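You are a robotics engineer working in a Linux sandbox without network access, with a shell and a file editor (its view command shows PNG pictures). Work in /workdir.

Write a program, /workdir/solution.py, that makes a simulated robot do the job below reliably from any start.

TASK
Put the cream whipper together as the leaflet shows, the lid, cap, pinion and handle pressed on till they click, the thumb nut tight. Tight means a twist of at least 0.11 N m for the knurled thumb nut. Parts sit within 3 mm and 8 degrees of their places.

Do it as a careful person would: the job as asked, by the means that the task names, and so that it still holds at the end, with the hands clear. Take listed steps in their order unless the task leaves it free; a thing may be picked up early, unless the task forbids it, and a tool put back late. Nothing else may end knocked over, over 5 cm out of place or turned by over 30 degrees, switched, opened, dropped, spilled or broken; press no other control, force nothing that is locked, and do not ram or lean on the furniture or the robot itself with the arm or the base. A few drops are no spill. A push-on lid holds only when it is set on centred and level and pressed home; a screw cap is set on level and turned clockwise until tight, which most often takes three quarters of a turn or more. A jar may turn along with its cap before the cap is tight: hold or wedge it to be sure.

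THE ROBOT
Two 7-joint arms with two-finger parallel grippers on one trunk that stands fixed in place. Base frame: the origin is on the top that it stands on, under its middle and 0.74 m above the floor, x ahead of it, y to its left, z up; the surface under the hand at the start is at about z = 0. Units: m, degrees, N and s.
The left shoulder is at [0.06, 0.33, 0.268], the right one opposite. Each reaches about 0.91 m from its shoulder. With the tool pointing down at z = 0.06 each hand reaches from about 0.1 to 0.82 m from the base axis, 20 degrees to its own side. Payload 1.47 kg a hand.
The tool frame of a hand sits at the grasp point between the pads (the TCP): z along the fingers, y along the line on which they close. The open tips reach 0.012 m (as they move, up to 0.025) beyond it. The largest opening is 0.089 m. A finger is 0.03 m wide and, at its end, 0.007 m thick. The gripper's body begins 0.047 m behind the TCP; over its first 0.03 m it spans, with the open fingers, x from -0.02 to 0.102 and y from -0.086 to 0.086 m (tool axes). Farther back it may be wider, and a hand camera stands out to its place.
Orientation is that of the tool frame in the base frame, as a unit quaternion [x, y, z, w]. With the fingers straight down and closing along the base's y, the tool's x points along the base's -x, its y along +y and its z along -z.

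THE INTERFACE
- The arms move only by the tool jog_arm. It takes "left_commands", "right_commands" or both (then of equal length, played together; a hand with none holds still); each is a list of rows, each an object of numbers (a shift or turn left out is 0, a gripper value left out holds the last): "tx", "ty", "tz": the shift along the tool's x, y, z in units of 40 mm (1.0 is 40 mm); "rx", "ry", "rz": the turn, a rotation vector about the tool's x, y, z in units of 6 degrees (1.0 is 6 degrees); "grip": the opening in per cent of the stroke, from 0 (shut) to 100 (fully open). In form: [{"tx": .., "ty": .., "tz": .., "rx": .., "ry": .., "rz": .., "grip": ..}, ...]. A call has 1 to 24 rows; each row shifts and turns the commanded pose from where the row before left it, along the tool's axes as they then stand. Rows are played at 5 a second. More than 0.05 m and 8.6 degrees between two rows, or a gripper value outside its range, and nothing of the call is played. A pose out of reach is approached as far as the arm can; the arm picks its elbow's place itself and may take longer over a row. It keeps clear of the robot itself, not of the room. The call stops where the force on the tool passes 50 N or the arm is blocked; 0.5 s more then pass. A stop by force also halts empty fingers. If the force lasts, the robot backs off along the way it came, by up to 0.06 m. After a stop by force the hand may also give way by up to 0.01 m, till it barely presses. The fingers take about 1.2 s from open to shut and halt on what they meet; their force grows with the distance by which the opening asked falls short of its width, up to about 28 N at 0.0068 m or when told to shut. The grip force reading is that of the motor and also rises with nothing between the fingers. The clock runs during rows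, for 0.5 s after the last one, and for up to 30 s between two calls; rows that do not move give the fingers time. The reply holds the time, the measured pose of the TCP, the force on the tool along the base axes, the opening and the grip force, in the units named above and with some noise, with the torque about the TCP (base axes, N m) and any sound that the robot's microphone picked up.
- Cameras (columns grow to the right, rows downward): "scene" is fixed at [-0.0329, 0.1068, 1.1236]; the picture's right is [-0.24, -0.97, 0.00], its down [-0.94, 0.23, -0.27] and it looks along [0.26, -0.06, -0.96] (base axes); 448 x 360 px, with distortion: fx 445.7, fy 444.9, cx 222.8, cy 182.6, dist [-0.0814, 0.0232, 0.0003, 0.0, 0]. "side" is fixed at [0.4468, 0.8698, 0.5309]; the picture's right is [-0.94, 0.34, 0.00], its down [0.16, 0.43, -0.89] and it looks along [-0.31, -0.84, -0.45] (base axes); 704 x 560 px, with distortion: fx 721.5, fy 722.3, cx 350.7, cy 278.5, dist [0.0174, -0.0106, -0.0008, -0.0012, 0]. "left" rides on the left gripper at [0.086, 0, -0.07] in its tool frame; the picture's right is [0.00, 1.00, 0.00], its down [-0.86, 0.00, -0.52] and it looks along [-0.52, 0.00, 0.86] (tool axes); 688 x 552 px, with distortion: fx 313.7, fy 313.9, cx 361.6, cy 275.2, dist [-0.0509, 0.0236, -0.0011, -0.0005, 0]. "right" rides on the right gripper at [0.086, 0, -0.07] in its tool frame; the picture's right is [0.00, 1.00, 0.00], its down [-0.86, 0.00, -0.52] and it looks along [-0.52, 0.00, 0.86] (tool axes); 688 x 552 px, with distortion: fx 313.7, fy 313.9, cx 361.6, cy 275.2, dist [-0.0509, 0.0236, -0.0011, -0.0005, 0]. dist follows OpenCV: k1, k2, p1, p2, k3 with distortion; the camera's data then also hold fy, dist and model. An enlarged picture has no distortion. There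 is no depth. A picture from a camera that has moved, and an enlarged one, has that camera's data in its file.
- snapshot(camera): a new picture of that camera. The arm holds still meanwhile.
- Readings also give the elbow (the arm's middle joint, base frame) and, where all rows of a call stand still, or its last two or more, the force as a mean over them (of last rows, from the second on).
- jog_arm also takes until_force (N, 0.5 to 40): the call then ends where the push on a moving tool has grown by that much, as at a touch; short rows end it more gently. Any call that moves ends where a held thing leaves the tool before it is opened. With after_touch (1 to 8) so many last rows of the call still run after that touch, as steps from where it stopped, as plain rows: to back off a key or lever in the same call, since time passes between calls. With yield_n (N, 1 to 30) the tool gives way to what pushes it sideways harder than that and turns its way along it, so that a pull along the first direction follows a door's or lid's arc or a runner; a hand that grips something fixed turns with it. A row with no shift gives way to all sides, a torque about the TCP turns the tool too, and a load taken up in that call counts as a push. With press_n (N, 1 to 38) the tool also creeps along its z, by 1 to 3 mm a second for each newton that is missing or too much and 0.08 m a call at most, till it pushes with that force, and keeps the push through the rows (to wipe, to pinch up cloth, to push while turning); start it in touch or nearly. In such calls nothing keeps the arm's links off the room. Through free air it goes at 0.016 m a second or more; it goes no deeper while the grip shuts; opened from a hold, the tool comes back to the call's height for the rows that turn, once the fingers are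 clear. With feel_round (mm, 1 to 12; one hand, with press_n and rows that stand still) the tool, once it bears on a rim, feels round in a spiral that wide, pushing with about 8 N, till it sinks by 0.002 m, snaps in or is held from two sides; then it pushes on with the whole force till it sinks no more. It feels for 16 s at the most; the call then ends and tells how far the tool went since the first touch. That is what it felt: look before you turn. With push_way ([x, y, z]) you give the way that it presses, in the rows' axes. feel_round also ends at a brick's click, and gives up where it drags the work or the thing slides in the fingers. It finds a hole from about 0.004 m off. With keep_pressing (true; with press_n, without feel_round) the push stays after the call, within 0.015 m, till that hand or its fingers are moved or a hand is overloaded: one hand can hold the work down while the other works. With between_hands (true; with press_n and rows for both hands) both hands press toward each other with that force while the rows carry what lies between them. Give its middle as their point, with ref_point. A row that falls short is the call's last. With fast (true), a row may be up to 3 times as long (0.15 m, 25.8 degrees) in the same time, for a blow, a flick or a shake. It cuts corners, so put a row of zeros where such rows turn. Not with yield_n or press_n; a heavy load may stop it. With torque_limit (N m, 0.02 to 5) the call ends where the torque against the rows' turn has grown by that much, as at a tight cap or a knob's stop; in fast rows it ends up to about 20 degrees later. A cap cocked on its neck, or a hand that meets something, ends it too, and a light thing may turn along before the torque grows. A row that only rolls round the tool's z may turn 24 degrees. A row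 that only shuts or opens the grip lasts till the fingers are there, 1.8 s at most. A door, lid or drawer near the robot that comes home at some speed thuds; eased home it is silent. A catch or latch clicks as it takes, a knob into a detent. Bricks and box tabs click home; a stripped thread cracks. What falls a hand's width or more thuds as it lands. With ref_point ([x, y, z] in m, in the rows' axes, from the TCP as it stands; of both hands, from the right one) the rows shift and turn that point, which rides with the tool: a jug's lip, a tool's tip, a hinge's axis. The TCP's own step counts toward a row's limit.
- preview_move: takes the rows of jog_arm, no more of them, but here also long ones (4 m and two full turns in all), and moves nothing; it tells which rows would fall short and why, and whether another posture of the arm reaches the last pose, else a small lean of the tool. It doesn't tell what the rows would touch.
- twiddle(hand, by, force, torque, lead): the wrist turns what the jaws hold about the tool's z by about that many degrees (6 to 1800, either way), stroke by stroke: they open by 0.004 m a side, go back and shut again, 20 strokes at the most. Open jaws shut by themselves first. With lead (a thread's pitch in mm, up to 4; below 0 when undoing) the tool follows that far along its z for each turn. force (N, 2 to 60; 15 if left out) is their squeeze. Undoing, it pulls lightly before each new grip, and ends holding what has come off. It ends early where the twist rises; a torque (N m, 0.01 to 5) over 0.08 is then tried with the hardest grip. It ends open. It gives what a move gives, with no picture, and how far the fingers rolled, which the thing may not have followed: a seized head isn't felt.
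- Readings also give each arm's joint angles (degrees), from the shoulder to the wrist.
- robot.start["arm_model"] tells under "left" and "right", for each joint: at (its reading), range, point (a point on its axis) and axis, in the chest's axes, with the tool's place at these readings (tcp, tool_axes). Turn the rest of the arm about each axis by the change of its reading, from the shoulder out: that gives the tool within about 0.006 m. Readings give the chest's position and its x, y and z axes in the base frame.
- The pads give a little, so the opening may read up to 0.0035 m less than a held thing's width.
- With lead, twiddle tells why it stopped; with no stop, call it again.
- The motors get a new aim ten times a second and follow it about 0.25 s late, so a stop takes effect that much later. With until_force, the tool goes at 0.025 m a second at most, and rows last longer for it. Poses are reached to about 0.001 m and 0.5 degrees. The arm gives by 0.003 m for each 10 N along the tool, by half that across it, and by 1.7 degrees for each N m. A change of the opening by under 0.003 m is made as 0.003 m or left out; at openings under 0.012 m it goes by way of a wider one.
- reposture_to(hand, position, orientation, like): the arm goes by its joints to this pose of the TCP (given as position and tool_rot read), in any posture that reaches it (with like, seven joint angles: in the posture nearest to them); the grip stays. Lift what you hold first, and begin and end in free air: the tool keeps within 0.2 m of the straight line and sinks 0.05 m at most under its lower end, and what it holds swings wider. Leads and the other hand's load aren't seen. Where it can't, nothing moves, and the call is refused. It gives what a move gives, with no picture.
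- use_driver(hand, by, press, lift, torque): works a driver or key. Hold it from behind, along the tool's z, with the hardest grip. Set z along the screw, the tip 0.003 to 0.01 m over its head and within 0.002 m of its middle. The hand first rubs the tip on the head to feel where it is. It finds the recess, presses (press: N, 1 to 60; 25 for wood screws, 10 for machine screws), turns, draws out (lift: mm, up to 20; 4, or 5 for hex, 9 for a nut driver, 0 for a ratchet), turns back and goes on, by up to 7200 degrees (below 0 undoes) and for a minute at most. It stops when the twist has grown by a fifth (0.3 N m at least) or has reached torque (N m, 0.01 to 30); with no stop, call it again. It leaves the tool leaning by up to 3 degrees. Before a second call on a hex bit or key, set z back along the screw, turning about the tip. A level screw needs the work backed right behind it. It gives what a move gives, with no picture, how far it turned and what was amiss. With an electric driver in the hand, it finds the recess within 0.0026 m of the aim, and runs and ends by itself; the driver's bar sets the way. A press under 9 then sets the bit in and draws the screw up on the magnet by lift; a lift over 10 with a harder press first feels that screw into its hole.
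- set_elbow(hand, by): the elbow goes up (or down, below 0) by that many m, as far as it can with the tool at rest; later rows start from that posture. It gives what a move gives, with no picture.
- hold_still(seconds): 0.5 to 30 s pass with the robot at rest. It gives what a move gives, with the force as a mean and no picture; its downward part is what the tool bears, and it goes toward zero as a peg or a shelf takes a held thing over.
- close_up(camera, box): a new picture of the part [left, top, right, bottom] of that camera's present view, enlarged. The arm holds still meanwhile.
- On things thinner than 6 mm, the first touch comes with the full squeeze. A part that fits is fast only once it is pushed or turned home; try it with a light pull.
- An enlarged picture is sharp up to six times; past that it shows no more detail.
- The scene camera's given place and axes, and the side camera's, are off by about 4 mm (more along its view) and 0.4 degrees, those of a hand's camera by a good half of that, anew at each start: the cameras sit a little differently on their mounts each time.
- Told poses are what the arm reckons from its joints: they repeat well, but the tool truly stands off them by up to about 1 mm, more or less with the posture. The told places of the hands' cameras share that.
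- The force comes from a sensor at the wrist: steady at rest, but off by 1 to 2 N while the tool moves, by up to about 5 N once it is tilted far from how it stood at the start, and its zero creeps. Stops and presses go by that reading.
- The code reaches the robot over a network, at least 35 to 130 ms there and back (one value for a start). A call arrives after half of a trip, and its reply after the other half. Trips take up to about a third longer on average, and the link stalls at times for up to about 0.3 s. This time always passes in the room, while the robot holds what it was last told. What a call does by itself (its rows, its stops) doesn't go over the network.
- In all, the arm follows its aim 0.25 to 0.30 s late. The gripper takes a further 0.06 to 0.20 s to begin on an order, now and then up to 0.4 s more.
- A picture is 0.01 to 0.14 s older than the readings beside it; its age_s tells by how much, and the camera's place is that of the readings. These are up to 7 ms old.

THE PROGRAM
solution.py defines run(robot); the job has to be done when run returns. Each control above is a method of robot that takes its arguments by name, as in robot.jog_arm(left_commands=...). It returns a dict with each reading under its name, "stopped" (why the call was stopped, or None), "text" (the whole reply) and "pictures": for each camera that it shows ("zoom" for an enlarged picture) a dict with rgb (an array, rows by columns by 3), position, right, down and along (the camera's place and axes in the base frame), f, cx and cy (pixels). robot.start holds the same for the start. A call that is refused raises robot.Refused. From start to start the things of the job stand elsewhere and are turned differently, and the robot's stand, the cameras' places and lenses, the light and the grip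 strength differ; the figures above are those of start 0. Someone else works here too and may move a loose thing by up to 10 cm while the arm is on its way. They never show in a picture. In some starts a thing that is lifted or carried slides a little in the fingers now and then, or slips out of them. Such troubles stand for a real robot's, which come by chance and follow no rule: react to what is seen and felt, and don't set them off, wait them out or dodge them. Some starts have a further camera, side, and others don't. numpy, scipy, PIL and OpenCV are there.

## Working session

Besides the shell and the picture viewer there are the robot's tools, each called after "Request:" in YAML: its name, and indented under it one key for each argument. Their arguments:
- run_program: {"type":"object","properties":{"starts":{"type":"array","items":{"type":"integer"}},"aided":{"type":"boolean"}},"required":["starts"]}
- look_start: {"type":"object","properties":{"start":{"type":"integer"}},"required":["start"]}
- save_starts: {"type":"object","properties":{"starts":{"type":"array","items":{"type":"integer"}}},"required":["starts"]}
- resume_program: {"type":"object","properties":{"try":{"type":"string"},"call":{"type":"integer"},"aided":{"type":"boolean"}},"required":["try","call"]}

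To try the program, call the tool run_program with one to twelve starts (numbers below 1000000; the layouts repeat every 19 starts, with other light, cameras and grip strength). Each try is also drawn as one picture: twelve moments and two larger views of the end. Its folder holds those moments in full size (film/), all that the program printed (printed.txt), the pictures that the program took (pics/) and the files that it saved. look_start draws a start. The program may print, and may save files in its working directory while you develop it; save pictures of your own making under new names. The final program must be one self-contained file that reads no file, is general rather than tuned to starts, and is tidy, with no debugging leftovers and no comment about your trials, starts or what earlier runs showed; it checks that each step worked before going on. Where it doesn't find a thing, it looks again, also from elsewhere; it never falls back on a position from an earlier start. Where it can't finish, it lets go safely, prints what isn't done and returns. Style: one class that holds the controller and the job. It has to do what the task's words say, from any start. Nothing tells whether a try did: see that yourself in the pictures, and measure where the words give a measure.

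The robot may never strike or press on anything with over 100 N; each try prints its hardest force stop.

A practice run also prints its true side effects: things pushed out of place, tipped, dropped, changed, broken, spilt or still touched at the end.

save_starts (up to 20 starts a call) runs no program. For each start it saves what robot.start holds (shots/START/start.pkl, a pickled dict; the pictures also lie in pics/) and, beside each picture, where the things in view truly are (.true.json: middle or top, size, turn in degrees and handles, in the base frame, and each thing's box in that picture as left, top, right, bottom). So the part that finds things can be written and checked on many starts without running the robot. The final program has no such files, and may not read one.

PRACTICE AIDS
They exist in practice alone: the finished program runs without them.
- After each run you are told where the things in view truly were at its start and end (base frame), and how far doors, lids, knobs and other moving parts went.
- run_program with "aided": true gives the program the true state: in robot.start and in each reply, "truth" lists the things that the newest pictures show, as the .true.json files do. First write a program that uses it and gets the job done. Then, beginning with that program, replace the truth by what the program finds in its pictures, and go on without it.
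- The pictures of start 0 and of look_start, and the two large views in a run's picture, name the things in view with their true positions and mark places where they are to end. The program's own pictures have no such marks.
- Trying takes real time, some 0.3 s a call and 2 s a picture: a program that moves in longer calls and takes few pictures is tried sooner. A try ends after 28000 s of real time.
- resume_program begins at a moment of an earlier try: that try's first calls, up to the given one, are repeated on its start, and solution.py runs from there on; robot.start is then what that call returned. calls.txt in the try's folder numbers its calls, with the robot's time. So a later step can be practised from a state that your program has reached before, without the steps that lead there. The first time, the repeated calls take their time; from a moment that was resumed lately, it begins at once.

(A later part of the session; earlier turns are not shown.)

Request:
run_program:
  starts: [239,240,241,242,243,244,245,246,247]
  aided: false

```text
start 239: the program ran to its end; ended at 1086 s after 560 calls; force stops 0; side effects: none; picture: runs/056_start239/film.png
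truly, at the start (base frame, m): whipper jar middle [0.127, 0.057, 0.055], turned 170.0 degrees; wooden dasher middle [0.302, 0.174, 0.062], turned -94.0 degrees; rubber sealing ring middle [0.228, 0.322, 0.004], turned 72.0 degrees; black spacer middle [0.369, 0.085, 0.005], turned -170.0 degrees; crank wheel middle [0.408, -0.355, 0.012], turned 144.0 degrees; whipper lid middle [0.38, -0.192, 0.028], turned -13.0 degrees; strainer cap middle [0.281, -0.282, 0.009], turned 177.0 degrees; brass pinion middle [0.095, -0.121, 0.01], turned 33.0 degrees; knurled thumb nut middle [0.235, -0.178, 0.008], turned -82.0 degrees; crank handle middle [0.402, -0.032, 0.009], turned -105.0 degrees; whipper leaflet middle [0.625, -0.114, 0.133], turned -90.0 degrees; cream pancheon middle [0.632, -0.51, 0.04], turned -90.0 degrees
truly, at the end (base frame, m): whipper jar middle [0.133, 0.068, 0.055], turned 162.0 degrees; wooden dasher middle [0.133, 0.068, 0.071], turned 22.0 degrees; rubber sealing ring middle [0.134, 0.068, 0.098], turned 123.0 degrees; black spacer middle [0.167, 0.099, 0.121], turned -138.0 degrees; crank wheel middle [0.167, 0.099, 0.137], turned 45.0 degrees; whipper lid middle [0.133, 0.068, 0.13], turned 42.0 degrees; strainer cap middle [0.149, 0.033, 0.125], turned -171.0 degrees; brass pinion middle [0.133, 0.068, 0.131], turned -33.0 degrees; knurled thumb nut middle [0.167, 0.099, 0.151], turned 39.0 degrees; crank handle middle [0.186, 0.118, 0.158], turned -139.0 degrees
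Setback: the fingers missed the pinion.
Setback: there is no room to take the pinion.
Setback: there is no room to take the pinion.
The whipper is put together.

start 240: the program ran to its end; ended at 1146 s after 587 calls; force stops 0; side effects: none; picture: runs/056_start240/film.png
truly, at the start (base frame, m): whipper jar middle [0.396, -0.001, 0.055], turned 157.0 degrees; wooden dasher middle [0.143, 0.054, 0.062], turned 75.0 degrees; rubber sealing ring middle [0.441, 0.337, 0.004], turned 167.0 degrees; black spacer middle [0.207, -0.105, 0.005], turned -81.0 degrees; crank wheel middle [0.243, -0.391, 0.012], turned -129.0 degrees; whipper lid middle [0.438, -0.47, 0.028], turned 94.0 degrees; strainer cap middle [0.385, -0.184, 0.009], turned -77.0 degrees; brass pinion middle [0.371, 0.146, 0.01], turned 103.0 degrees; knurled thumb nut middle [0.443, -0.284, 0.008], turned 180.0 degrees; crank handle middle [0.425, 0.221, 0.009], turned -142.0 degrees; whipper leaflet middle [0.599, -0.071, 0.133], turned -93.0 degrees
truly, at the end (base frame, m): whipper jar middle [0.396, -0.002, 0.055], turned 154.0 degrees; wooden dasher middle [0.396, -0.002, 0.071], turned 147.0 degrees; rubber sealing ring middle [0.396, -0.002, 0.098], turned -97.0 degrees; black spacer middle [0.365, -0.035, 0.121], turned -175.0 degrees; crank wheel middle [0.365, -0.036, 0.137], turned -135.0 degrees; whipper lid middle [0.396, -0.002, 0.13], turned -133.0 degrees; strainer cap middle [0.378, 0.031, 0.125], turned -140.0 degrees; brass pinion middle [0.396, -0.002, 0.131], turned 14.0 degrees; knurled thumb nut middle [0.365, -0.036, 0.151], turned 126.0 degrees; crank handle middle [0.346, -0.055, 0.158], turned 135.0 degrees
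Setback: the fingers missed the spacer.
Setback: the nut has slipped out of the fingers.
Setback: the nut needs another grasp.
The whipper is put together.

start 241: the program ran to its end; ended at 1270 s after 666 calls; force stops 0; side effects: none; picture: runs/056_start241/film.png
truly, at the start (base frame, m): whipper jar middle [0.184, -0.095, 0.055], turned 29.0 degrees; wooden dasher middle [0.424, 0.165, 0.062], turned 171.0 degrees; rubber sealing ring middle [0.344, 0.402, 0.004], turned 111.0 degrees; black spacer middle [0.421, 0.018, 0.005], turned 18.0 degrees; crank wheel middle [0.256, -0.454, 0.012], turned -152.0 degrees; whipper lid middle [0.394, -0.263, 0.028], turned 10.0 degrees; strainer cap middle [0.39, -0.156, 0.009], turned 37.0 degrees; brass pinion middle [0.312, 0.094, 0.01], turned 141.0 degrees; knurled thumb nut middle [0.39, -0.365, 0.008], turned -112.0 degrees; crank handle middle [0.236, 0.115, 0.009], turned 33.0 degrees; whipper leaflet middle [0.668, -0.079, 0.133], turned -73.0 degrees; cream pancheon middle [0.682, -0.56, 0.04], turned -90.0 degrees
truly, at the end (base frame, m): whipper jar middle [0.186, -0.091, 0.055], turned 22.0 degrees; wooden dasher middle [0.186, -0.091, 0.071], turned -127.0 degrees; rubber sealing ring middle [0.186, -0.09, 0.098], turned -40.0 degrees; black spacer middle [0.211, -0.129, 0.121], turned 133.0 degrees; crank wheel middle [0.211, -0.129, 0.137], turned -52.0 degrees; whipper lid middle [0.186, -0.091, 0.13], turned -56.0 degrees; strainer cap middle [0.149, -0.101, 0.125], turned -148.0 degrees; brass pinion middle [0.186, -0.091, 0.131], turned -27.0 degrees; knurled thumb nut middle [0.211, -0.129, 0.151], turned -128.0 degrees; crank handle middle [0.228, -0.15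, 0.158], turned 90.0 degrees
Setback: the fingers missed the ring.
Setback: the ring has slipped out of the fingers.
Setback: the cap has slipped out of the fingers.
Setback: the cap does not go on.
Setback: the spacer does not go on.
Setback: the nut does not go on.
The whipper is put together.

start 242: the program ran to its end; ended at 1019 s after 510 calls; force stops 0; side effects: none; picture: runs/056_start242/film.png
truly, at the start (base frame, m): whipper jar middle [0.42, -0.049, 0.055], turned -79.0 degrees; wooden dasher middle [0.508, 0.267, 0.062], turned 59.0 degrees; rubber sealing ring middle [0.241, 0.343, 0.004], turned 108.0 degrees; black spacer middle [0.258, -0.001, 0.005], turned 101.0 degrees; crank wheel middle [0.303, -0.423, 0.012], turned -85.0 degrees; whipper lid middle [0.349, -0.216, 0.028], turned -9.0 degrees; strainer cap middle [0.463, -0.306, 0.009], turned -135.0 degrees; brass pinion middle [0.229, 0.062, 0.01], turned -78.0 degrees; knurled thumb nut middle [0.145, 0.042, 0.008], turned -35.0 degrees; crank handle middle [0.451, 0.113, 0.009], turned 61.0 degrees; whipper leaflet middle [0.686, -0.014, 0.133], turned -92.0 degrees
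truly, at the end (base frame, m): whipper jar middle [0.42, -0.051, 0.055], turned -85.0 degrees; wooden dasher middle [0.42, -0.051, 0.071], turned -71.0 degrees; rubber sealing ring middle [0.419, -0.052, 0.098], turned -160.0 degrees; black spacer middle [0.387, -0.083, 0.121], turned 116.0 degrees; crank wheel middle [0.387, -0.083, 0.137], turned -135.0 degrees; whipper lid middle [0.42, -0.051, 0.13], turned -136.0 degrees; strainer cap middle [0.403, -0.017, 0.125], turned -1.0 degrees; brass pinion middle [0.42, -0.051, 0.131], turned -18.0 degrees; knurled thumb nut middle [0.386, -0.083, 0.151], turned -29.0 degrees; crank handle middle [0.368, -0.102, 0.158], turned -90.0 degrees
Setback: the ring has slipped out of the fingers.
Setback: the fingers missed the handle.
The whipper is put together.

start 243: the program ran to its end; ended at 920 s after 485 calls; force stops 0; side effects: none; picture: runs/056_start243/film.png
truly, at the start (base frame, m): whipper jar middle [0.363, -0.058, 0.055], turned 164.0 degrees; wooden dasher middle [0.089, 0.127, 0.062], turned -136.0 degrees; rubber sealing ring middle [0.362, 0.34, 0.004], turned 57.0 degrees; black spacer middle [0.309, -0.371, 0.005], turned -11.0 degrees; crank wheel middle [0.193, -0.241, 0.012], turned -129.0 degrees; whipper lid middle [0.348, -0.24, 0.028], turned -94.0 degrees; strainer cap middle [0.237, -0.089, 0.009], turned 155.0 degrees; brass pinion middle [0.233, -0.026, 0.01], turned 109.0 degrees; knurled thumb nut middle [0.252, 0.085, 0.008], turned -18.0 degrees; crank handle middle [0.19, 0.077, 0.009], turned -63.0 degrees; whipper leaflet middle [0.621, -0.018, 0.133], turned -87.0 degrees
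truly, at the end (base frame, m): whipper jar middle [0.365, -0.06, 0.055], turned 161.0 degrees; wooden dasher middle [0.365, -0.06, 0.071], turned -32.0 degrees; rubber sealing ring middle [0.365, -0.06, 0.098], turned 114.0 degrees; black spacer middle [0.362, -0.106, 0.121], turned 27.0 degrees; crank wheel middle [0.362, -0.105, 0.137], turned -91.0 degrees; whipper lid middle [0.365, -0.06, 0.13], turned -93.0 degrees; strainer cap middle [0.329, -0.046, 0.125], turned 111.0 degrees; brass pinion middle [0.365, -0.06, 0.131], turned -160.0 degrees; knurled thumb nut middle [0.362, -0.106, 0.151], turned -95.0 degrees; crank handle middle [0.362, -0.132, 0.158], turned -115.0 degrees
The whipper is put together.

start 244: the program ran to its end; ended at 999 s after 517 calls; force stops 0; side effects: none; picture: runs/056_start244/film.png
truly, at the start (base frame, m): whipper jar middle [0.135, 0.048, 0.055], turned -18.0 degrees; wooden dasher middle [0.45, 0.206, 0.062], turned -40.0 degrees; rubber sealing ring middle [0.377, 0.48, 0.004], turned -129.0 degrees; black spacer middle [0.397, -0.046, 0.005], turned 88.0 degrees; crank wheel middle [0.118, -0.161, 0.012], turned 44.0 degrees; whipper lid middle [0.393, -0.201, 0.028], turned -155.0 degrees; strainer cap middle [0.299, -0.063, 0.009], turned -174.0 degrees; brass pinion middle [0.184, 0.157, 0.01], turned -87.0 degrees; knurled thumb nut middle [0.358, -0.343, 0.008], turned 11.0 degrees; crank handle middle [0.273, 0.045, 0.009], turned -17.0 degrees; whipper leaflet middle [0.687, 0.098, 0.133], turned -82.0 degrees; cream pancheon middle [0.682, -0.41, 0.04], turned -90.0 degrees
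truly, at the end (base frame, m): whipper jar middle [0.133, 0.053, 0.055], turned -25.0 degrees; wooden dasher middle [0.133, 0.053, 0.071], turned 27.0 degrees; rubber sealing ring middle [0.133, 0.053, 0.098], turned 166.0 degrees; black spacer middle [0.154, 0.094, 0.121], turned 1.0 degrees; crank wheel middle [0.153, 0.094, 0.137], turned 62.0 degrees; whipper lid middle [0.133, 0.053, 0.13], turned 63.0 degrees; strainer cap middle [0.16, 0.026, 0.125], turned 99.0 degrees; brass pinion middle [0.133, 0.053, 0.131], turned 20.0 degrees; knurled thumb nut middle [0.153, 0.094, 0.151], turned 92.0 degrees; crank handle middle [0.166, 0.118, 0.158], turned 115.0 degrees
Setback: there is no room to take the pinion.
Setback: there is no room to take the pinion.
The whipper is put together.

start 245: the program ran to its end; ended at 1112 s after 571 calls; force stops 0; side effects: none; picture: runs/056_start245/film.png
truly, at the start (base frame, m): whipper jar middle [0.212, 0.094, 0.055], turned -136.0 degrees; wooden dasher middle [0.381, 0.166, 0.062], turned 153.0 degrees; rubber sealing ring middle [0.35, 0.449, 0.004], turned -148.0 degrees; black spacer middle [0.3, -0.327, 0.005], turned -80.0 degrees; crank wheel middle [0.433, -0.404, 0.012], turned 104.0 degrees; whipper lid middle [0.304, -0.137, 0.028], turned -128.0 degrees; strainer cap middle [0.241, -0.424, 0.009], turned -45.0 degrees; brass pinion middle [0.37, 0.281, 0.01], turned 55.0 degrees; knurled thumb nut middle [0.085, -0.036, 0.008], turned -149.0 degrees; crank handle middle [0.224, 0.274, 0.009], turned 43.0 degrees; whipper leaflet middle [0.584, -0.009, 0.133], turned -90.0 degrees
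truly, at the end (base frame, m): whipper jar middle [0.216, 0.097, 0.055], turned -142.0 degrees; wooden dasher middle [0.216, 0.097, 0.071], turned -66.0 degrees; rubber sealing ring middle [0.216, 0.096, 0.098], turned 120.0 degrees; black spacer middle [0.253, 0.07, 0.121], turned 13.0 degrees; crank wheel middle [0.253, 0.07, 0.137], turned -40.0 degrees; whipper lid middle [0.216, 0.097, 0.13], turned -37.0 degrees; strainer cap middle [0.185, 0.075, 0.125], turned 49.0 degrees; brass pinion middle [0.216, 0.097, 0.131], turned 66.0 degrees; knurled thumb nut middle [0.253, 0.07, 0.151], turned 50.0 degrees; crank handle middle [0.274, 0.053, 0.158], turned 135.0 degrees
Setback: the ring has slipped out of the fingers.
The whipper is put together.

start 246: the program ran to its end; ended at 962 s after 491 calls; force stops 0; side effects: none; picture: runs/056_start246/film.png
truly, at the start (base frame, m): whipper jar middle [0.313, 0.062, 0.055], turned -1.0 degrees; wooden dasher middle [0.241, 0.198, 0.062], turned -131.0 degrees; rubber sealing ring middle [0.324, 0.412, 0.004], turned -159.0 degrees; black spacer middle [0.482, 0.214, 0.005], turned -125.0 degrees; crank wheel middle [0.18, -0.289, 0.012], turned -180.0 degrees; whipper lid middle [0.455, -0.05, 0.028], turned 8.0 degrees; strainer cap middle [0.473, 0.081, 0.009], turned -89.0 degrees; brass pinion middle [0.104, 0.183, 0.01], turned -11.0 degrees; knurled thumb nut middle [0.155, -0.045, 0.008], turned 153.0 degrees; crank handle middle [0.243, 0.535, 0.009], turned 130.0 degrees; whipper leaflet middle [0.642, 0.225, 0.133], turned -91.0 degrees
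truly, at the end (base frame, m): whipper jar middle [0.308, 0.07, 0.055], turned -4.0 degrees; wooden dasher middle [0.308, 0.069, 0.071], turned -25.0 degrees; rubber sealing ring middle [0.309, 0.069, 0.098], turned 117.0 degrees; black spacer middle [0.31, 0.115, 0.121], turned -88.0 degrees; crank wheel middle [0.31, 0.115, 0.137], turned 88.0 degrees; whipper lid middle [0.308, 0.07, 0.13], turned 87.0 degrees; strainer cap middle [0.343, 0.056, 0.125], turned -149.0 degrees; brass pinion middle [0.308, 0.069, 0.131], turned 78.0 degrees; knurled thumb nut middle [0.31, 0.116, 0.151], turned -64.0 degrees; crank handle middle [0.311, 0.142, 0.158], turned 103.0 degrees
Setback: the fingers do not get round the ring.
The whipper is put together.

start 247: the program ran to its end; ended at 1086 s after 553 calls; force stops 0; side effects: none; picture: runs/056_start247/film.png
truly, at the start (base frame, m): whipper jar middle [0.316, 0.116, 0.055], turned 81.0 degrees; wooden dasher middle [0.133, 0.176, 0.062], turned 81.0 degrees; rubber sealing ring middle [0.197, 0.333, 0.004], turned -69.0 degrees; black spacer middle [0.206, 0.087, 0.005], turned -172.0 degrees; crank wheel middle [0.168, -0.042, 0.012], turned -123.0 degrees; whipper lid middle [0.306, -0.137, 0.028], turned 20.0 degrees; strainer cap middle [0.307, -0.278, 0.009], turned -74.0 degrees; brass pinion middle [0.156, -0.169, 0.01], turned -133.0 degrees; knurled thumb nut middle [0.44, -0.376, 0.008], turned 3.0 degrees; crank handle middle [0.107, 0.043, 0.009], turned 142.0 degrees; whipper leaflet middle [0.563, -0.02, 0.133], turned -87.0 degrees
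truly, at the end (base frame, m): whipper jar middle [0.313, 0.117, 0.055], turned 78.0 degrees; wooden dasher middle [0.314, 0.118, 0.071], turned 111.0 degrees; rubber sealing ring middle [0.314, 0.117, 0.098], turned -111.0 degrees; black spacer middle [0.299, 0.161, 0.121], turned -75.0 degrees; crank wheel middle [0.3, 0.161, 0.137], turned 108.0 degrees; whipper lid middle [0.313, 0.117, 0.13], turned 108.0 degrees; strainer cap middle [0.351, 0.117, 0.125], turned -177.0 degrees; brass pinion middle [0.314, 0.118, 0.131], turned -31.0 degrees; knurled thumb nut middle [0.3, 0.161, 0.151], turned 150.0 degrees; crank handle middle [0.291, 0.187, 0.158], turned -50.0 degrees
Setback: the pinion is not where it was.
The whipper is put together.
```

```bash
cd /workdir; cat runs/03[78]*/printed.txt runs/051*/printed.txt | grep -c -E "missed|do not get round"; cat runs/05[56]*/printed.txt | grep -c -E "missed|do not get round"
```

```text
3
6
```

Request:
run_program:
  starts: [248,249,250,251,252,253,254,255,256,257]
  aided: false

```text
start 248: the program ran to its end; ended at 1162 s after 652 calls; force stops 0; side effects: none; picture: runs/057_start248/film.png
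truly, at the start (base frame, m): whipper jar middle [0.296, 0.096, 0.055], turned 125.0 degrees; wooden dasher middle [0.221, 0.271, 0.062], turned -87.0 degrees; rubber sealing ring middle [0.271, 0.428, 0.004], turned 175.0 degrees; black spacer middle [0.154, 0.082, 0.005], turned 160.0 degrees; crank wheel middle [0.123, -0.014, 0.012], turned -84.0 degrees; whipper lid middle [0.308, -0.087, 0.028], turned -165.0 degrees; strainer cap middle [0.458, -0.112, 0.009], turned -171.0 degrees; brass pinion middle [0.348, 0.24, 0.01], turned -156.0 degrees; knurled thumb nut middle [0.454, 0.009, 0.008], turned 91.0 degrees; crank handle middle [0.083, 0.101, 0.009], turned 124.0 degrees; whipper leaflet middle [0.608, 0.083, 0.133], turned -93.0 degrees; ribbed dairy paddle middle [0.632, 0.54, 0.005], turned -95.0 degrees; ribbed dairy paddle middle [0.632, 0.63, 0.005], turned -86.0 degrees
truly, at the end (base frame, m): whipper jar middle [0.293, 0.106, 0.055], turned 116.0 degrees; wooden dasher middle [0.293, 0.105, 0.071], turned -139.0 degrees; rubber sealing ring middle [0.293, 0.106, 0.098], turned 127.0 degrees; black spacer middle [0.284, 0.15, 0.121], turned 64.0 degrees; crank wheel middle [0.284, 0.15, 0.137], turned 98.0 degrees; whipper lid middle [0.293, 0.106, 0.13], turned 101.0 degrees; strainer cap middle [0.331, 0.101, 0.125], turned 40.0 degrees; brass pinion middle [0.293, 0.105, 0.131], turned -156.0 degrees; knurled thumb nut middle [0.284, 0.151, 0.151], turned -172.0 degrees; crank handle middle [0.28, 0.177, 0.158], turned -105.0 degrees
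Setback: the cap does not go on.
Setback: the pinion has slipped out of the fingers.
Setback: the wheel has slipped out of the fingers.
Setback: the nut does not go on.
Setback: there is no room to take the handle.
Setback: the handle does not go on.
The whipper is put together.

start 249: the program ran to its end; ended at 939 s after 540 calls; force stops 0; side effects: none; picture: runs/057_start249/film.png
truly, at the start (base frame, m): whipper jar middle [0.033, 0.16, 0.055], turned 58.0 degrees; wooden dasher middle [0.223, 0.346, 0.062], turned 103.0 degrees; rubber sealing ring middle [0.27, 0.519, 0.004], turned 100.0 degrees; black spacer middle [0.339, 0.03, 0.005], turned -170.0 degrees; crank wheel middle [0.195, -0.239, 0.012], turned 166.0 degrees; whipper lid middle [0.292, 0.125, 0.028], turned -6.0 degrees; strainer cap middle [0.118, -0.074, 0.009], turned 126.0 degrees; brass pinion middle [0.087, 0.427, 0.01], turned 97.0 degrees; knurled thumb nut middle [0.168, 0.151, 0.008], turned 111.0 degrees; crank handle middle [0.204, 0.229, 0.009], turned -177.0 degrees; whipper leaflet middle [0.512, 0.164, 0.133], turned -91.0 degrees
truly, at the end (base frame, m): whipper jar middle [0.03, 0.161, 0.055], turned 58.0 degrees; wooden dasher middle [0.03, 0.161, 0.071], turned 11.0 degrees; rubber sealing ring middle [0.03, 0.161, 0.098], turned -41.0 degrees; black spacer middle [-0.015, 0.168, 0.121], turned 131.0 degrees; crank wheel middle [-0.015, 0.169, 0.137], turned 169.0 degrees; whipper lid middle [0.03, 0.161, 0.13], turned 171.0 degrees; strainer cap middle [0.047, 0.195, 0.125], turned 47.0 degrees; brass pinion middle [0.03, 0.161, 0.131], turned 173.0 degrees; knurled thumb nut middle [-0.016, 0.169, 0.151], turned 63.0 degrees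; crank handle middle [-0.042, 0.174, 0.158], turned -16.0 degrees
Setback: the fingers do not get round the wheel.
The whipper is put together.

start 250: the program ran to its end; ended at 916 s after 516 calls; force stops 0; side effects: none; picture: runs/057_start250/film.png
truly, at the start (base frame, m): whipper jar middle [0.205, 0.067, 0.055], turned -144.0 degrees; wooden dasher middle [0.38, 0.193, 0.062], turned -57.0 degrees; rubber sealing ring middle [0.464, 0.404, 0.004], turned -83.0 degrees; black spacer middle [0.275, -0.053, 0.005], turned -165.0 degrees; crank wheel middle [0.483, -0.37, 0.012], turned 14.0 degrees; whipper lid middle [0.321, -0.21, 0.028], turned -6.0 degrees; strainer cap middle [0.338, -0.399, 0.009], turned 8.0 degrees; brass pinion middle [0.4, 0.017, 0.01], turned 72.0 degrees; knurled thumb nut middle [0.47, -0.056, 0.008], turned -47.0 degrees; crank handle middle [0.198, 0.238, 0.009], turned 117.0 degrees; whipper leaflet middle [0.663, -0.037, 0.133], turned -84.0 degrees; cream pancheon middle [0.682, -0.46, 0.04], turned -90.0 degrees
truly, at the end (base frame, m): whipper jar middle [0.206, 0.083, 0.055], turned -150.0 degrees; wooden dasher middle [0.206, 0.083, 0.071], turned 51.0 degrees; rubber sealing ring middle [0.206, 0.083, 0.098], turned -109.0 degrees; black spacer middle [0.238, 0.115, 0.121], turned -73.0 degrees; crank wheel middle [0.238, 0.115, 0.137], turned 45.0 degrees; whipper lid middle [0.206, 0.083, 0.13], turned 44.0 degrees; strainer cap middle [0.222, 0.049, 0.125], turned 142.0 degrees; brass pinion middle [0.206, 0.083, 0.131], turned 56.0 degrees; knurled thumb nut middle [0.239, 0.115, 0.151], turned 14.0 degrees; crank handle middle [0.258, 0.134, 0.158], turned -111.0 degrees
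Setback: the nut does not go on.
Setback: there is no room to take the handle.
Setback: there is no room to take the handle.
The whipper is put together.

start 251: the program ran to its end; ended at 970 s after 540 calls; force stops 0; side effects: none; picture: runs/057_start251/film.png
truly, at the start (base frame, m): whipper jar middle [0.386, 0.112, 0.055], turned 115.0 degrees; wooden dasher middle [0.344, 0.308, 0.062], turned -82.0 degrees; rubber sealing ring middle [0.377, 0.481, 0.004], turned 126.0 degrees; black spacer middle [0.214, 0.029, 0.005], turned 105.0 degrees; crank wheel middle [0.279, -0.278, 0.012], turned 28.0 degrees; whipper lid middle [0.38, -0.156, 0.028], turned -3.0 degrees; strainer cap middle [0.394, -0.005, 0.009], turned 122.0 degrees; brass pinion middle [0.149, 0.069, 0.01], turned -133.0 degrees; knurled thumb nut middle [0.202, -0.034, 0.008], turned 1.0 degrees; crank handle middle [0.265, 0.154, 0.009], turned 133.0 degrees; whipper leaflet middle [0.631, 0.18, 0.133], turned -97.0 degrees
truly, at the end (base frame, m): whipper jar middle [0.383, 0.113, 0.055], turned 112.0 degrees; wooden dasher middle [0.383, 0.113, 0.071], turned 107.0 degrees; rubber sealing ring middle [0.384, 0.113, 0.098], turned 82.0 degrees; black spacer middle [0.365, 0.071, 0.121], turned -156.0 degrees; crank wheel middle [0.366, 0.071, 0.137], turned -109.0 degrees; whipper lid middle [0.383, 0.113, 0.13], turned -113.0 degrees; strainer cap middle [0.355, 0.138, 0.125], turned 159.0 degrees; brass pinion middle [0.383, 0.113, 0.131], turned -28.0 degrees; knurled thumb nut middle [0.365, 0.071, 0.151], turned -70.0 degrees; crank handle middle [0.357, 0.045, 0.158], turned 149.0 degrees
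Setback: the fingers missed the pinion.
The whipper is put together.

start 252: the program ran to its end; ended at 972 s after 528 calls; force stops 0; side effects: none; picture: runs/057_start252/film.png
truly, at the start (base frame, m): whipper jar middle [0.408, 0.106, 0.055], turned 89.0 degrees; wooden dasher middle [0.388, 0.244, 0.062], turned 53.0 degrees; rubber sealing ring middle [0.375, 0.424, 0.004], turned 66.0 degrees; black spacer middle [0.408, -0.014, 0.005], turned 130.0 degrees; crank wheel middle [0.182, -0.241, 0.012], turned 130.0 degrees; whipper lid middle [0.401, -0.248, 0.028], turned -133.0 degrees; strainer cap middle [0.388, -0.418, 0.009], turned -97.0 degrees; brass pinion middle [0.185, 0.062, 0.01], turned -144.0 degrees; knurled thumb nut middle [0.345, 0.0, 0.008], turned -128.0 degrees; crank handle middle [0.271, 0.083, 0.009], turned -29.0 degrees; whipper leaflet middle [0.663, 0.041, 0.133], turned -105.0 degrees
truly, at the end (base frame, m): whipper jar middle [0.399, 0.11, 0.055], turned 80.0 degrees; wooden dasher middle [0.399, 0.11, 0.071], turned -61.0 degrees; rubber sealing ring middle [0.399, 0.11, 0.098], turned 175.0 degrees; black spacer middle [0.406, 0.155, 0.121], turned -3.0 degrees; crank wheel middle [0.406, 0.155, 0.137], turned 78.0 degrees; whipper lid middle [0.399, 0.11, 0.13], turned 80.0 degrees; strainer cap middle [0.432, 0.092, 0.125], turned 173.0 degrees; brass pinion middle [0.399, 0.11, 0.131], turned -51.0 degrees; knurled thumb nut middle [0.406, 0.155, 0.151], turned -68.0 degrees; crank handle middle [0.412, 0.181, 0.158], turned -105.0 degrees
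Setback: the cap does not go on.
The whipper is put together.

start 253: the program ran to its end; ended at 1200 s after 681 calls; force stops 0; side effects: none; picture: runs/057_start253/film.png
truly, at the start (base frame, m): whipper jar middle [0.363, -0.069, 0.055], turned -165.0 degrees; wooden dasher middle [0.35, 0.146, 0.062], turned -98.0 degrees; rubber sealing ring middle [0.21, 0.47, 0.004], turned -44.0 degrees; black spacer middle [0.259, 0.196, 0.005], turned 165.0 degrees; crank wheel middle [0.223, -0.409, 0.012], turned 125.0 degrees; whipper lid middle [0.181, -0.011, 0.028], turned 162.0 degrees; strainer cap middle [0.222, -0.279, 0.009], turned -55.0 degrees; brass pinion middle [0.481, 0.35, 0.01], turned -159.0 degrees; knurled thumb nut middle [0.24, -0.165, 0.008], turned 168.0 degrees; crank handle middle [0.159, 0.114, 0.009], turned -168.0 degrees; cream pancheon middle [0.632, -0.46, 0.04], turned -90.0 degrees; whipper leaflet middle [0.58, -0.043, 0.133], turned -84.0 degrees
truly, at the end (base frame, m): whipper jar middle [0.36, -0.07, 0.055], turned -171.0 degrees; wooden dasher middle [0.36, -0.07, 0.071], turned -177.0 degrees; rubber sealing ring middle [0.361, -0.069, 0.098], turned -100.0 degrees; black spacer middle [0.335, -0.032, 0.121], turned 118.0 degrees; crank wheel middle [0.335, -0.032, 0.137], turned 123.0 degrees; whipper lid middle [0.36, -0.07, 0.13], turned 124.0 degrees; strainer cap middle [0.397, -0.06, 0.125], turned 179.0 degrees; brass pinion middle [0.36, -0.07, 0.131], turned 159.0 degrees; knurled thumb nut middle [0.334, -0.032, 0.151], turned -31.0 degrees; crank handle middle [0.32, -0.009, 0.158], turned 149.0 degrees
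Setback: the dasher is not where it was.
Setback: the ring has slipped out of the fingers.
Setback: the pinion has slipped out of the fingers.
Setback: the pinion has slipped out of the fingers.
Setback: the pinion does not go on.
Setback: the nut does not go on.
The whipper is put together.

start 254: the program ran to its end; ended at 931 s after 498 calls; force stops 0; side effects: none; picture: runs/057_start254/film.png
truly, at the start (base frame, m): whipper jar middle [0.237, 0.138, 0.055], turned 66.0 degrees; wooden dasher middle [0.415, 0.139, 0.062], turned 79.0 degrees; rubber sealing ring middle [0.439, 0.37, 0.004], turned -76.0 degrees; black spacer middle [0.458, 0.008, 0.005], turned -3.0 degrees; crank wheel middle [0.3, -0.333, 0.012], turned -108.0 degrees; whipper lid middle [0.287, -0.096, 0.028], turned 93.0 degrees; strainer cap middle [0.398, -0.116, 0.009], turned 158.0 degrees; brass pinion middle [0.257, 0.298, 0.01], turned -14.0 degrees; knurled thumb nut middle [0.228, -0.218, 0.008], turned -37.0 degrees; crank handle middle [0.378, 0.516, 0.009], turned 16.0 degrees; whipper leaflet middle [0.672, 0.252, 0.133], turned -100.0 degrees; cream pancheon middle [0.682, -0.36, 0.04], turned -90.0 degrees
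truly, at the end (base frame, m): whipper jar middle [0.238, 0.135, 0.055], turned 67.0 degrees; wooden dasher middle [0.238, 0.136, 0.071], turned 132.0 degrees; rubber sealing ring middle [0.238, 0.135, 0.098], turned -134.0 degrees; black spacer middle [0.254, 0.093, 0.121], turned -121.0 degrees; crank wheel middle [0.255, 0.093, 0.137], turned -66.0 degrees; whipper lid middle [0.238, 0.135, 0.13], turned -69.0 degrees; strainer cap middle [0.2, 0.133, 0.125], turned 19.0 degrees; brass pinion middle [0.238, 0.136, 0.131], turned -138.0 degrees; knurled thumb nut middle [0.255, 0.093, 0.151], turned -167.0 degrees; crank handle middle [0.265, 0.068, 0.158], turned 166.0 degrees
The whipper is put together.

start 255: the program ran to its end; ended at 990 s after 545 calls; force stops 0; side effects: none; picture: runs/057_start255/film.png
truly, at the start (base frame, m): whipper jar middle [0.284, -0.005, 0.055], turned -44.0 degrees; wooden dasher middle [0.398, 0.198, 0.062], turned -161.0 degrees; rubber sealing ring middle [0.45, 0.383, 0.004], turned -99.0 degrees; black spacer middle [0.493, -0.295, 0.005], turned -62.0 degrees; crank wheel middle [0.367, -0.367, 0.012], turned 160.0 degrees; whipper lid middle [0.333, -0.195, 0.028], turned -14.0 degrees; strainer cap middle [0.485, -0.028, 0.009], turned 151.0 degrees; brass pinion middle [0.225, 0.259, 0.01], turned 97.0 degrees; knurled thumb nut middle [0.208, -0.186, 0.008], turned 2.0 degrees; crank handle middle [0.247, 0.155, 0.009], turned 133.0 degrees; whipper leaflet middle [0.66, 0.184, 0.133], turned -93.0 degrees; cream pancheon middle [0.682, -0.41, 0.04], turned -90.0 degrees
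truly, at the end (base frame, m): whipper jar middle [0.288, 0.0, 0.055], turned -50.0 degrees; wooden dasher middle [0.288, 0.0, 0.071], turned -171.0 degrees; rubber sealing ring middle [0.288, 0.0, 0.098], turned -164.0 degrees; black spacer middle [0.332, -0.013, 0.121], turned 172.0 degrees; crank wheel middle [0.332, -0.012, 0.137], turned -17.0 degrees; whipper lid middle [0.288, 0.0, 0.13], turned -16.0 degrees; strainer cap middle [0.266, -0.031, 0.125], turned -56.0 degrees; brass pinion middle [0.288, 0.0, 0.131], turned 173.0 degrees; knurled thumb nut middle [0.332, -0.013, 0.151], turned 162.0 degrees; crank handle middle [0.358, -0.02, 0.158], turned -154.0 degrees
Setback: the dasher is not where it was.
Setback: the nut does not go on.
The whipper is put together.

start 256: the program ran to its end; ended at 986 s after 562 calls; force stops 0; side effects: none; picture: runs/057_start256/film.png
truly, at the start (base frame, m): whipper jar middle [0.334, -0.041, 0.055], turned -6.0 degrees; wooden dasher middle [0.123, 0.202, 0.062], turned 166.0 degrees; rubber sealing ring middle [0.274, 0.218, 0.004], turned 129.0 degrees; black spacer middle [0.449, -0.089, 0.005], turned -61.0 degrees; crank wheel middle [0.23, -0.412, 0.012], turned 66.0 degrees; whipper lid middle [0.336, -0.233, 0.028], turned -35.0 degrees; strainer cap middle [0.387, -0.446, 0.009], turned 111.0 degrees; brass pinion middle [0.276, 0.058, 0.01], turned -35.0 degrees; knurled thumb nut middle [0.355, -0.37, 0.008], turned 175.0 degrees; crank handle middle [0.476, 0.009, 0.009], turned 5.0 degrees; whipper leaflet middle [0.647, -0.045, 0.133], turned -86.0 degrees
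truly, at the end (base frame, m): whipper jar middle [0.332, -0.045, 0.055], turned -8.0 degrees; wooden dasher middle [0.332, -0.045, 0.071], turned 160.0 degrees; rubber sealing ring middle [0.332, -0.045, 0.098], turned 168.0 degrees; black spacer middle [0.315, -0.087, 0.121], turned -143.0 degrees; crank wheel middle [0.315, -0.087, 0.137], turned -111.0 degrees; whipper lid middle [0.332, -0.045, 0.13], turned -112.0 degrees; strainer cap middle [0.303, -0.02, 0.125], turned -113.0 degrees; brass pinion middle [0.332, -0.045, 0.131], turned 173.0 degrees; knurled thumb nut middle [0.315, -0.087, 0.151], turned -113.0 degrees; crank handle middle [0.305, -0.112, 0.158], turned -155.0 degrees
Setback: the lid is not where it was.
The whipper is put together.

start 257: the program ran to its end; ended at 971 s after 559 calls; force stops 0; side effects: none; picture: runs/057_start257/film.png
truly, at the start (base frame, m): whipper jar middle [0.293, -0.103, 0.055], turned -54.0 degrees; wooden dasher middle [0.357, 0.072, 0.062], turned 87.0 degrees; rubber sealing ring middle [0.265, 0.381, 0.004], turned -70.0 degrees; black spacer middle [0.115, -0.153, 0.005], turned -93.0 degrees; crank wheel middle [0.194, -0.43, 0.012], turned 130.0 degrees; whipper lid middle [0.467, -0.374, 0.028], turned 140.0 degrees; strainer cap middle [0.478, -0.19, 0.009], turned 60.0 degrees; brass pinion middle [0.446, 0.176, 0.01], turned -48.0 degrees; knurled thumb nut middle [0.416, -0.147, 0.008], turned -30.0 degrees; crank handle middle [0.444, 0.013, 0.009], turned 18.0 degrees; whipper leaflet middle [0.671, -0.034, 0.133], turned -92.0 degrees
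truly, at the end (base frame, m): whipper jar middle [0.294, -0.106, 0.055], turned -62.0 degrees; wooden dasher middle [0.294, -0.105, 0.071], turned 81.0 degrees; rubber sealing ring middle [0.294, -0.105, 0.098], turned -59.0 degrees; black spacer middle [0.259, -0.136, 0.121], turned -138.0 degrees; crank wheel middle [0.26, -0.136, 0.137], turned -142.0 degrees; whipper lid middle [0.294, -0.106, 0.13], turned -138.0 degrees; strainer cap middle [0.278, -0.071, 0.125], turned -28.0 degrees; brass pinion middle [0.294, -0.105, 0.131], turned 37.0 degrees; knurled thumb nut middle [0.259, -0.136, 0.151], turned 170.0 degrees; crank handle middle [0.238, -0.153, 0.158], turned 141.0 degrees
Setback: the fingers missed the pinion.
The whipper is put together.
```

```bash
cd /workdir; md5sum solution.py dev/final_056.py runs/057_start257/solution.py runs/056_start239/solution.py; . dev/env; python3 dev/lint.py; grep -n -E "open\(|DEV|truth|pickle|imwrite|^class |^def " solution.py; python3 - <<'E'
import numpy as np
# jar, dasher, ring, spacer, wheel(+yaw), lid(+yaw), cap, pinion, nut, handle : x, y in mm, from the replies
R={239:((133,68),(133,68),(134,68),(167,99),(167,99,45),(133,68,42),(149,33),(133,68),(167,99),(186,118)),
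240:((396,-2),(396,-2),(396,-2),(365,-35),(365,-36,-135),(396,-2,-133),(378,31),(396,-2),(365,-36),(346,-55)),
241:((186,-91),(186,-91),(186,-90),(211,-129),(211,-129,-52),(186,-91,-56),(149,-101),(186,-91),(211,-129),(228,-150)),
242:((420,-51),(420,-51),(419,-52),(387,-83),(387,-83,-135),(420,-51,-136),(403,-17),(420,-51),(386,-83),(368,-102)),
243:((365,-60),(365,-60),(365,-60),(362,-106),(362,-105,-91),(365,-60,-93),(329,-46),(365,-60),(362,-106),(362,-132)),
244:((133,53),(133,53),(133,53),(154,94),(153,94,62),(133,53,63),(160,26),(133,53),(153,94),(166,118)),
245:((216,97),(216,97),(216,96),(253,70),(253,70,-40),(216,97,-37),(185,75),(216,97),(253,70),(274,53)),
246:((308,70),(308,69),(309,69),(310,115),(310,115,88),(308,70,87),(343,56),(308,69),(310,116),(311,142)),
247:((313,117),(314,118),(314,117),(299,161),(300,161,108),(313,117,108),(351,117),(314,118),(300,161),(291,187)),
248:((293,106),(293,105),(293,106),(284,150),(284,150,98),(293,106,101),(331,101),(293,105),(284,151),(280,177)),
249:((30,161),(30,161),(30,161),(-15,168),(-15,169,169),(30,161,171),(47,195),(30,161),(-16,169),(-42,174)),
250:((206,83),(206,83),(206,83),(238,115),(238,115,45),(206,83,44),(222,49),(206,83),(239,115),(258,134)),
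251:((383,113),(383,113),(384,113),(365,71),(366,71,-109),(383,113,-113),(355,138),(383,113),(365,71),(357,45)),
252:((399,110),(399,110),(399,110),(406,155),(406,155,78),(399,110,80),(432,92),(399,110),(406,155),(412,181)),
253:((360,-70),(360,-70),(361,-69),(335,-32),(335,-32,123),(360,-70,124),(397,-60),(360,-70),(334,-32),(320,-9)),
254:((238,135),(238,136),(238,135),(254,93),(255,93,-66),(238,135,-69),(200,133),(238,136),(255,93),(265,68)),
255:((288,0),(288,0),(288,0),(332,-13),(332,-12,-17),(288,0,-16),(266,-31),(288,0),(332,-13),(358,-20)),
256:((332,-45),(332,-45),(332,-45),(315,-87),(315,-87,-111),(332,-45,-112),(303,-20),(332,-45),(315,-87),(305,-112)),
257:((294,-106),(294,-105),(294,-105),(259,-136),(260,-136,-142),(294,-106,-138),(278,-71),(294,-105),(259,-136),(238,-153))}
def at(P,x,y):
    a=np.radians(P[2]);return np.array([P[0]+x*np.cos(a)-y*np.sin(a),P[1]+x*np.sin(a)+y*np.cos(a)])
out=[]
for s,(j,d,r,sp,w,l,c,p,n,h) in R.items():
    e=dict(dasher=np.subtract(d,j),ring=np.subtract(r,j),lid=np.subtract(l[:2],j),cap=c-at(l,-12,-36),pinion=p-at(l,0,0),spacer=sp-at(l,46,0),wheel=w[:2]-at(l,46,0),nut=n-at(l,46,0),handle=h-at(w,27,0))
    out.append((max(np.linalg.norm(v) for v in e.values()),abs(w[2]-l[2])))
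print('worst mm, crank deg', np.max(out,0))
E
cat runs/05[67]*/printed.txt | sed -E 's/the (dasher|ring|lid|cap|pinion|spacer|wheel|nut|handle)/the X/' | sort | uniq -c; echo slip runs $(grep -l slipped runs/05[67]*/printed.txt | wc -l); echo earlier; cat runs/03[78]*/printed.txt | grep -c "does not go on"
```

```text
40a7bb90829a91e3a332432c7e465ce2  solution.py
40a7bb90829a91e3a332432c7e465ce2  dev/final_056.py
40a7bb90829a91e3a332432c7e465ce2  runs/057_start257/solution.py
40a7bb90829a91e3a332432c7e465ce2  runs/056_start239/solution.py
stored never read {'lost'}
undefined set()
long []
12:class Whipper:
1940:def run(robot):
worst mm, crank deg [1.41421356 4.        ]
     11 Setback: the X does not go on.
     10 Setback: the X has slipped out of the fingers.
      4 Setback: the X is not where it was.
      1 Setback: the X needs another grasp.
      2 Setback: the fingers do not get round the X.
      6 Setback: the fingers missed the X.
      7 Setback: there is no room to take the X.
     19 The whipper is put together.
slip runs 6
earlier
7
```

View /workdir/runs/057_start253/film.png

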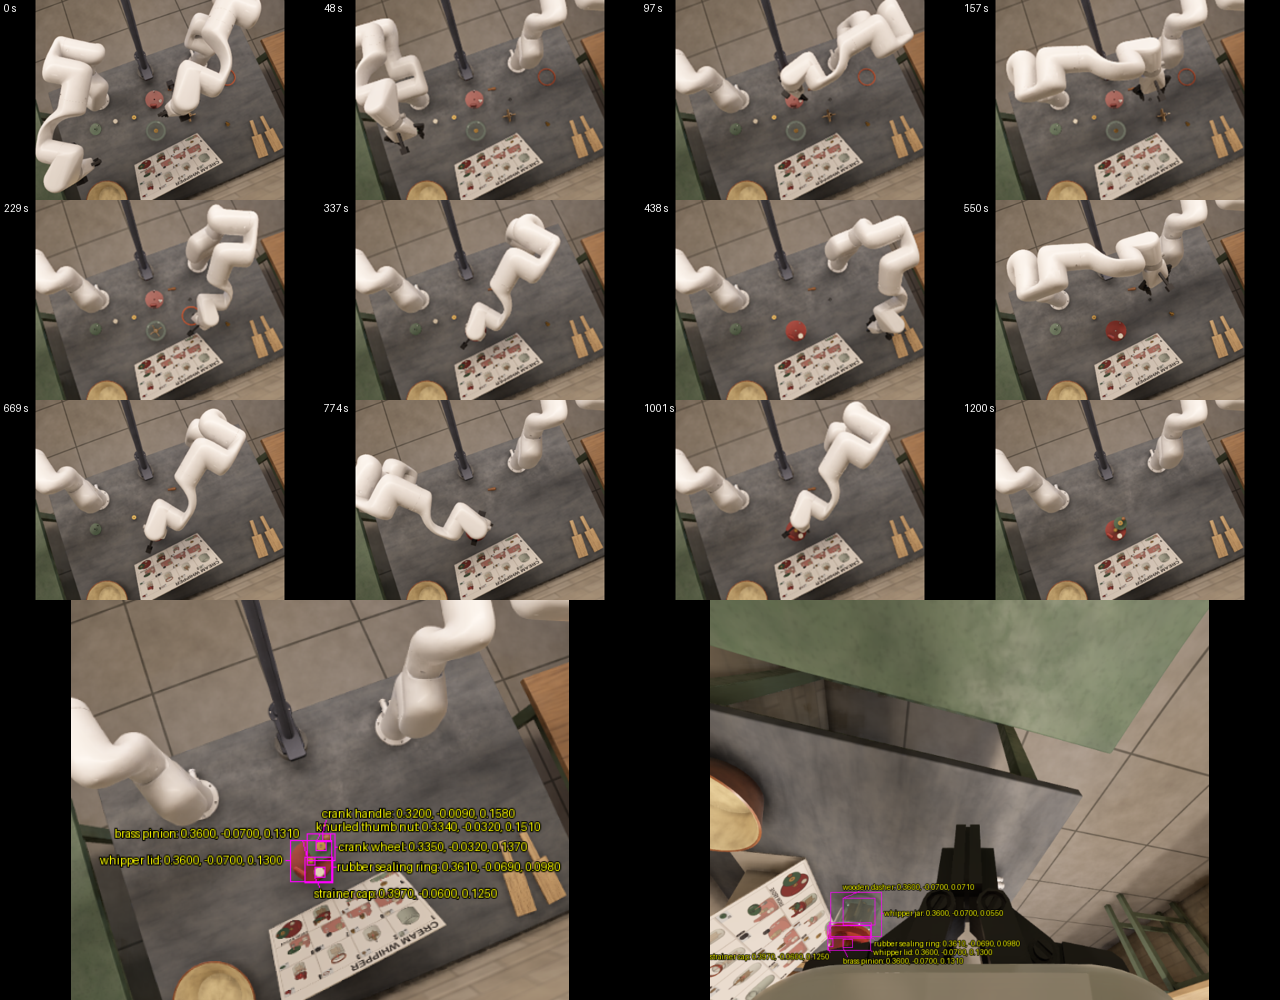

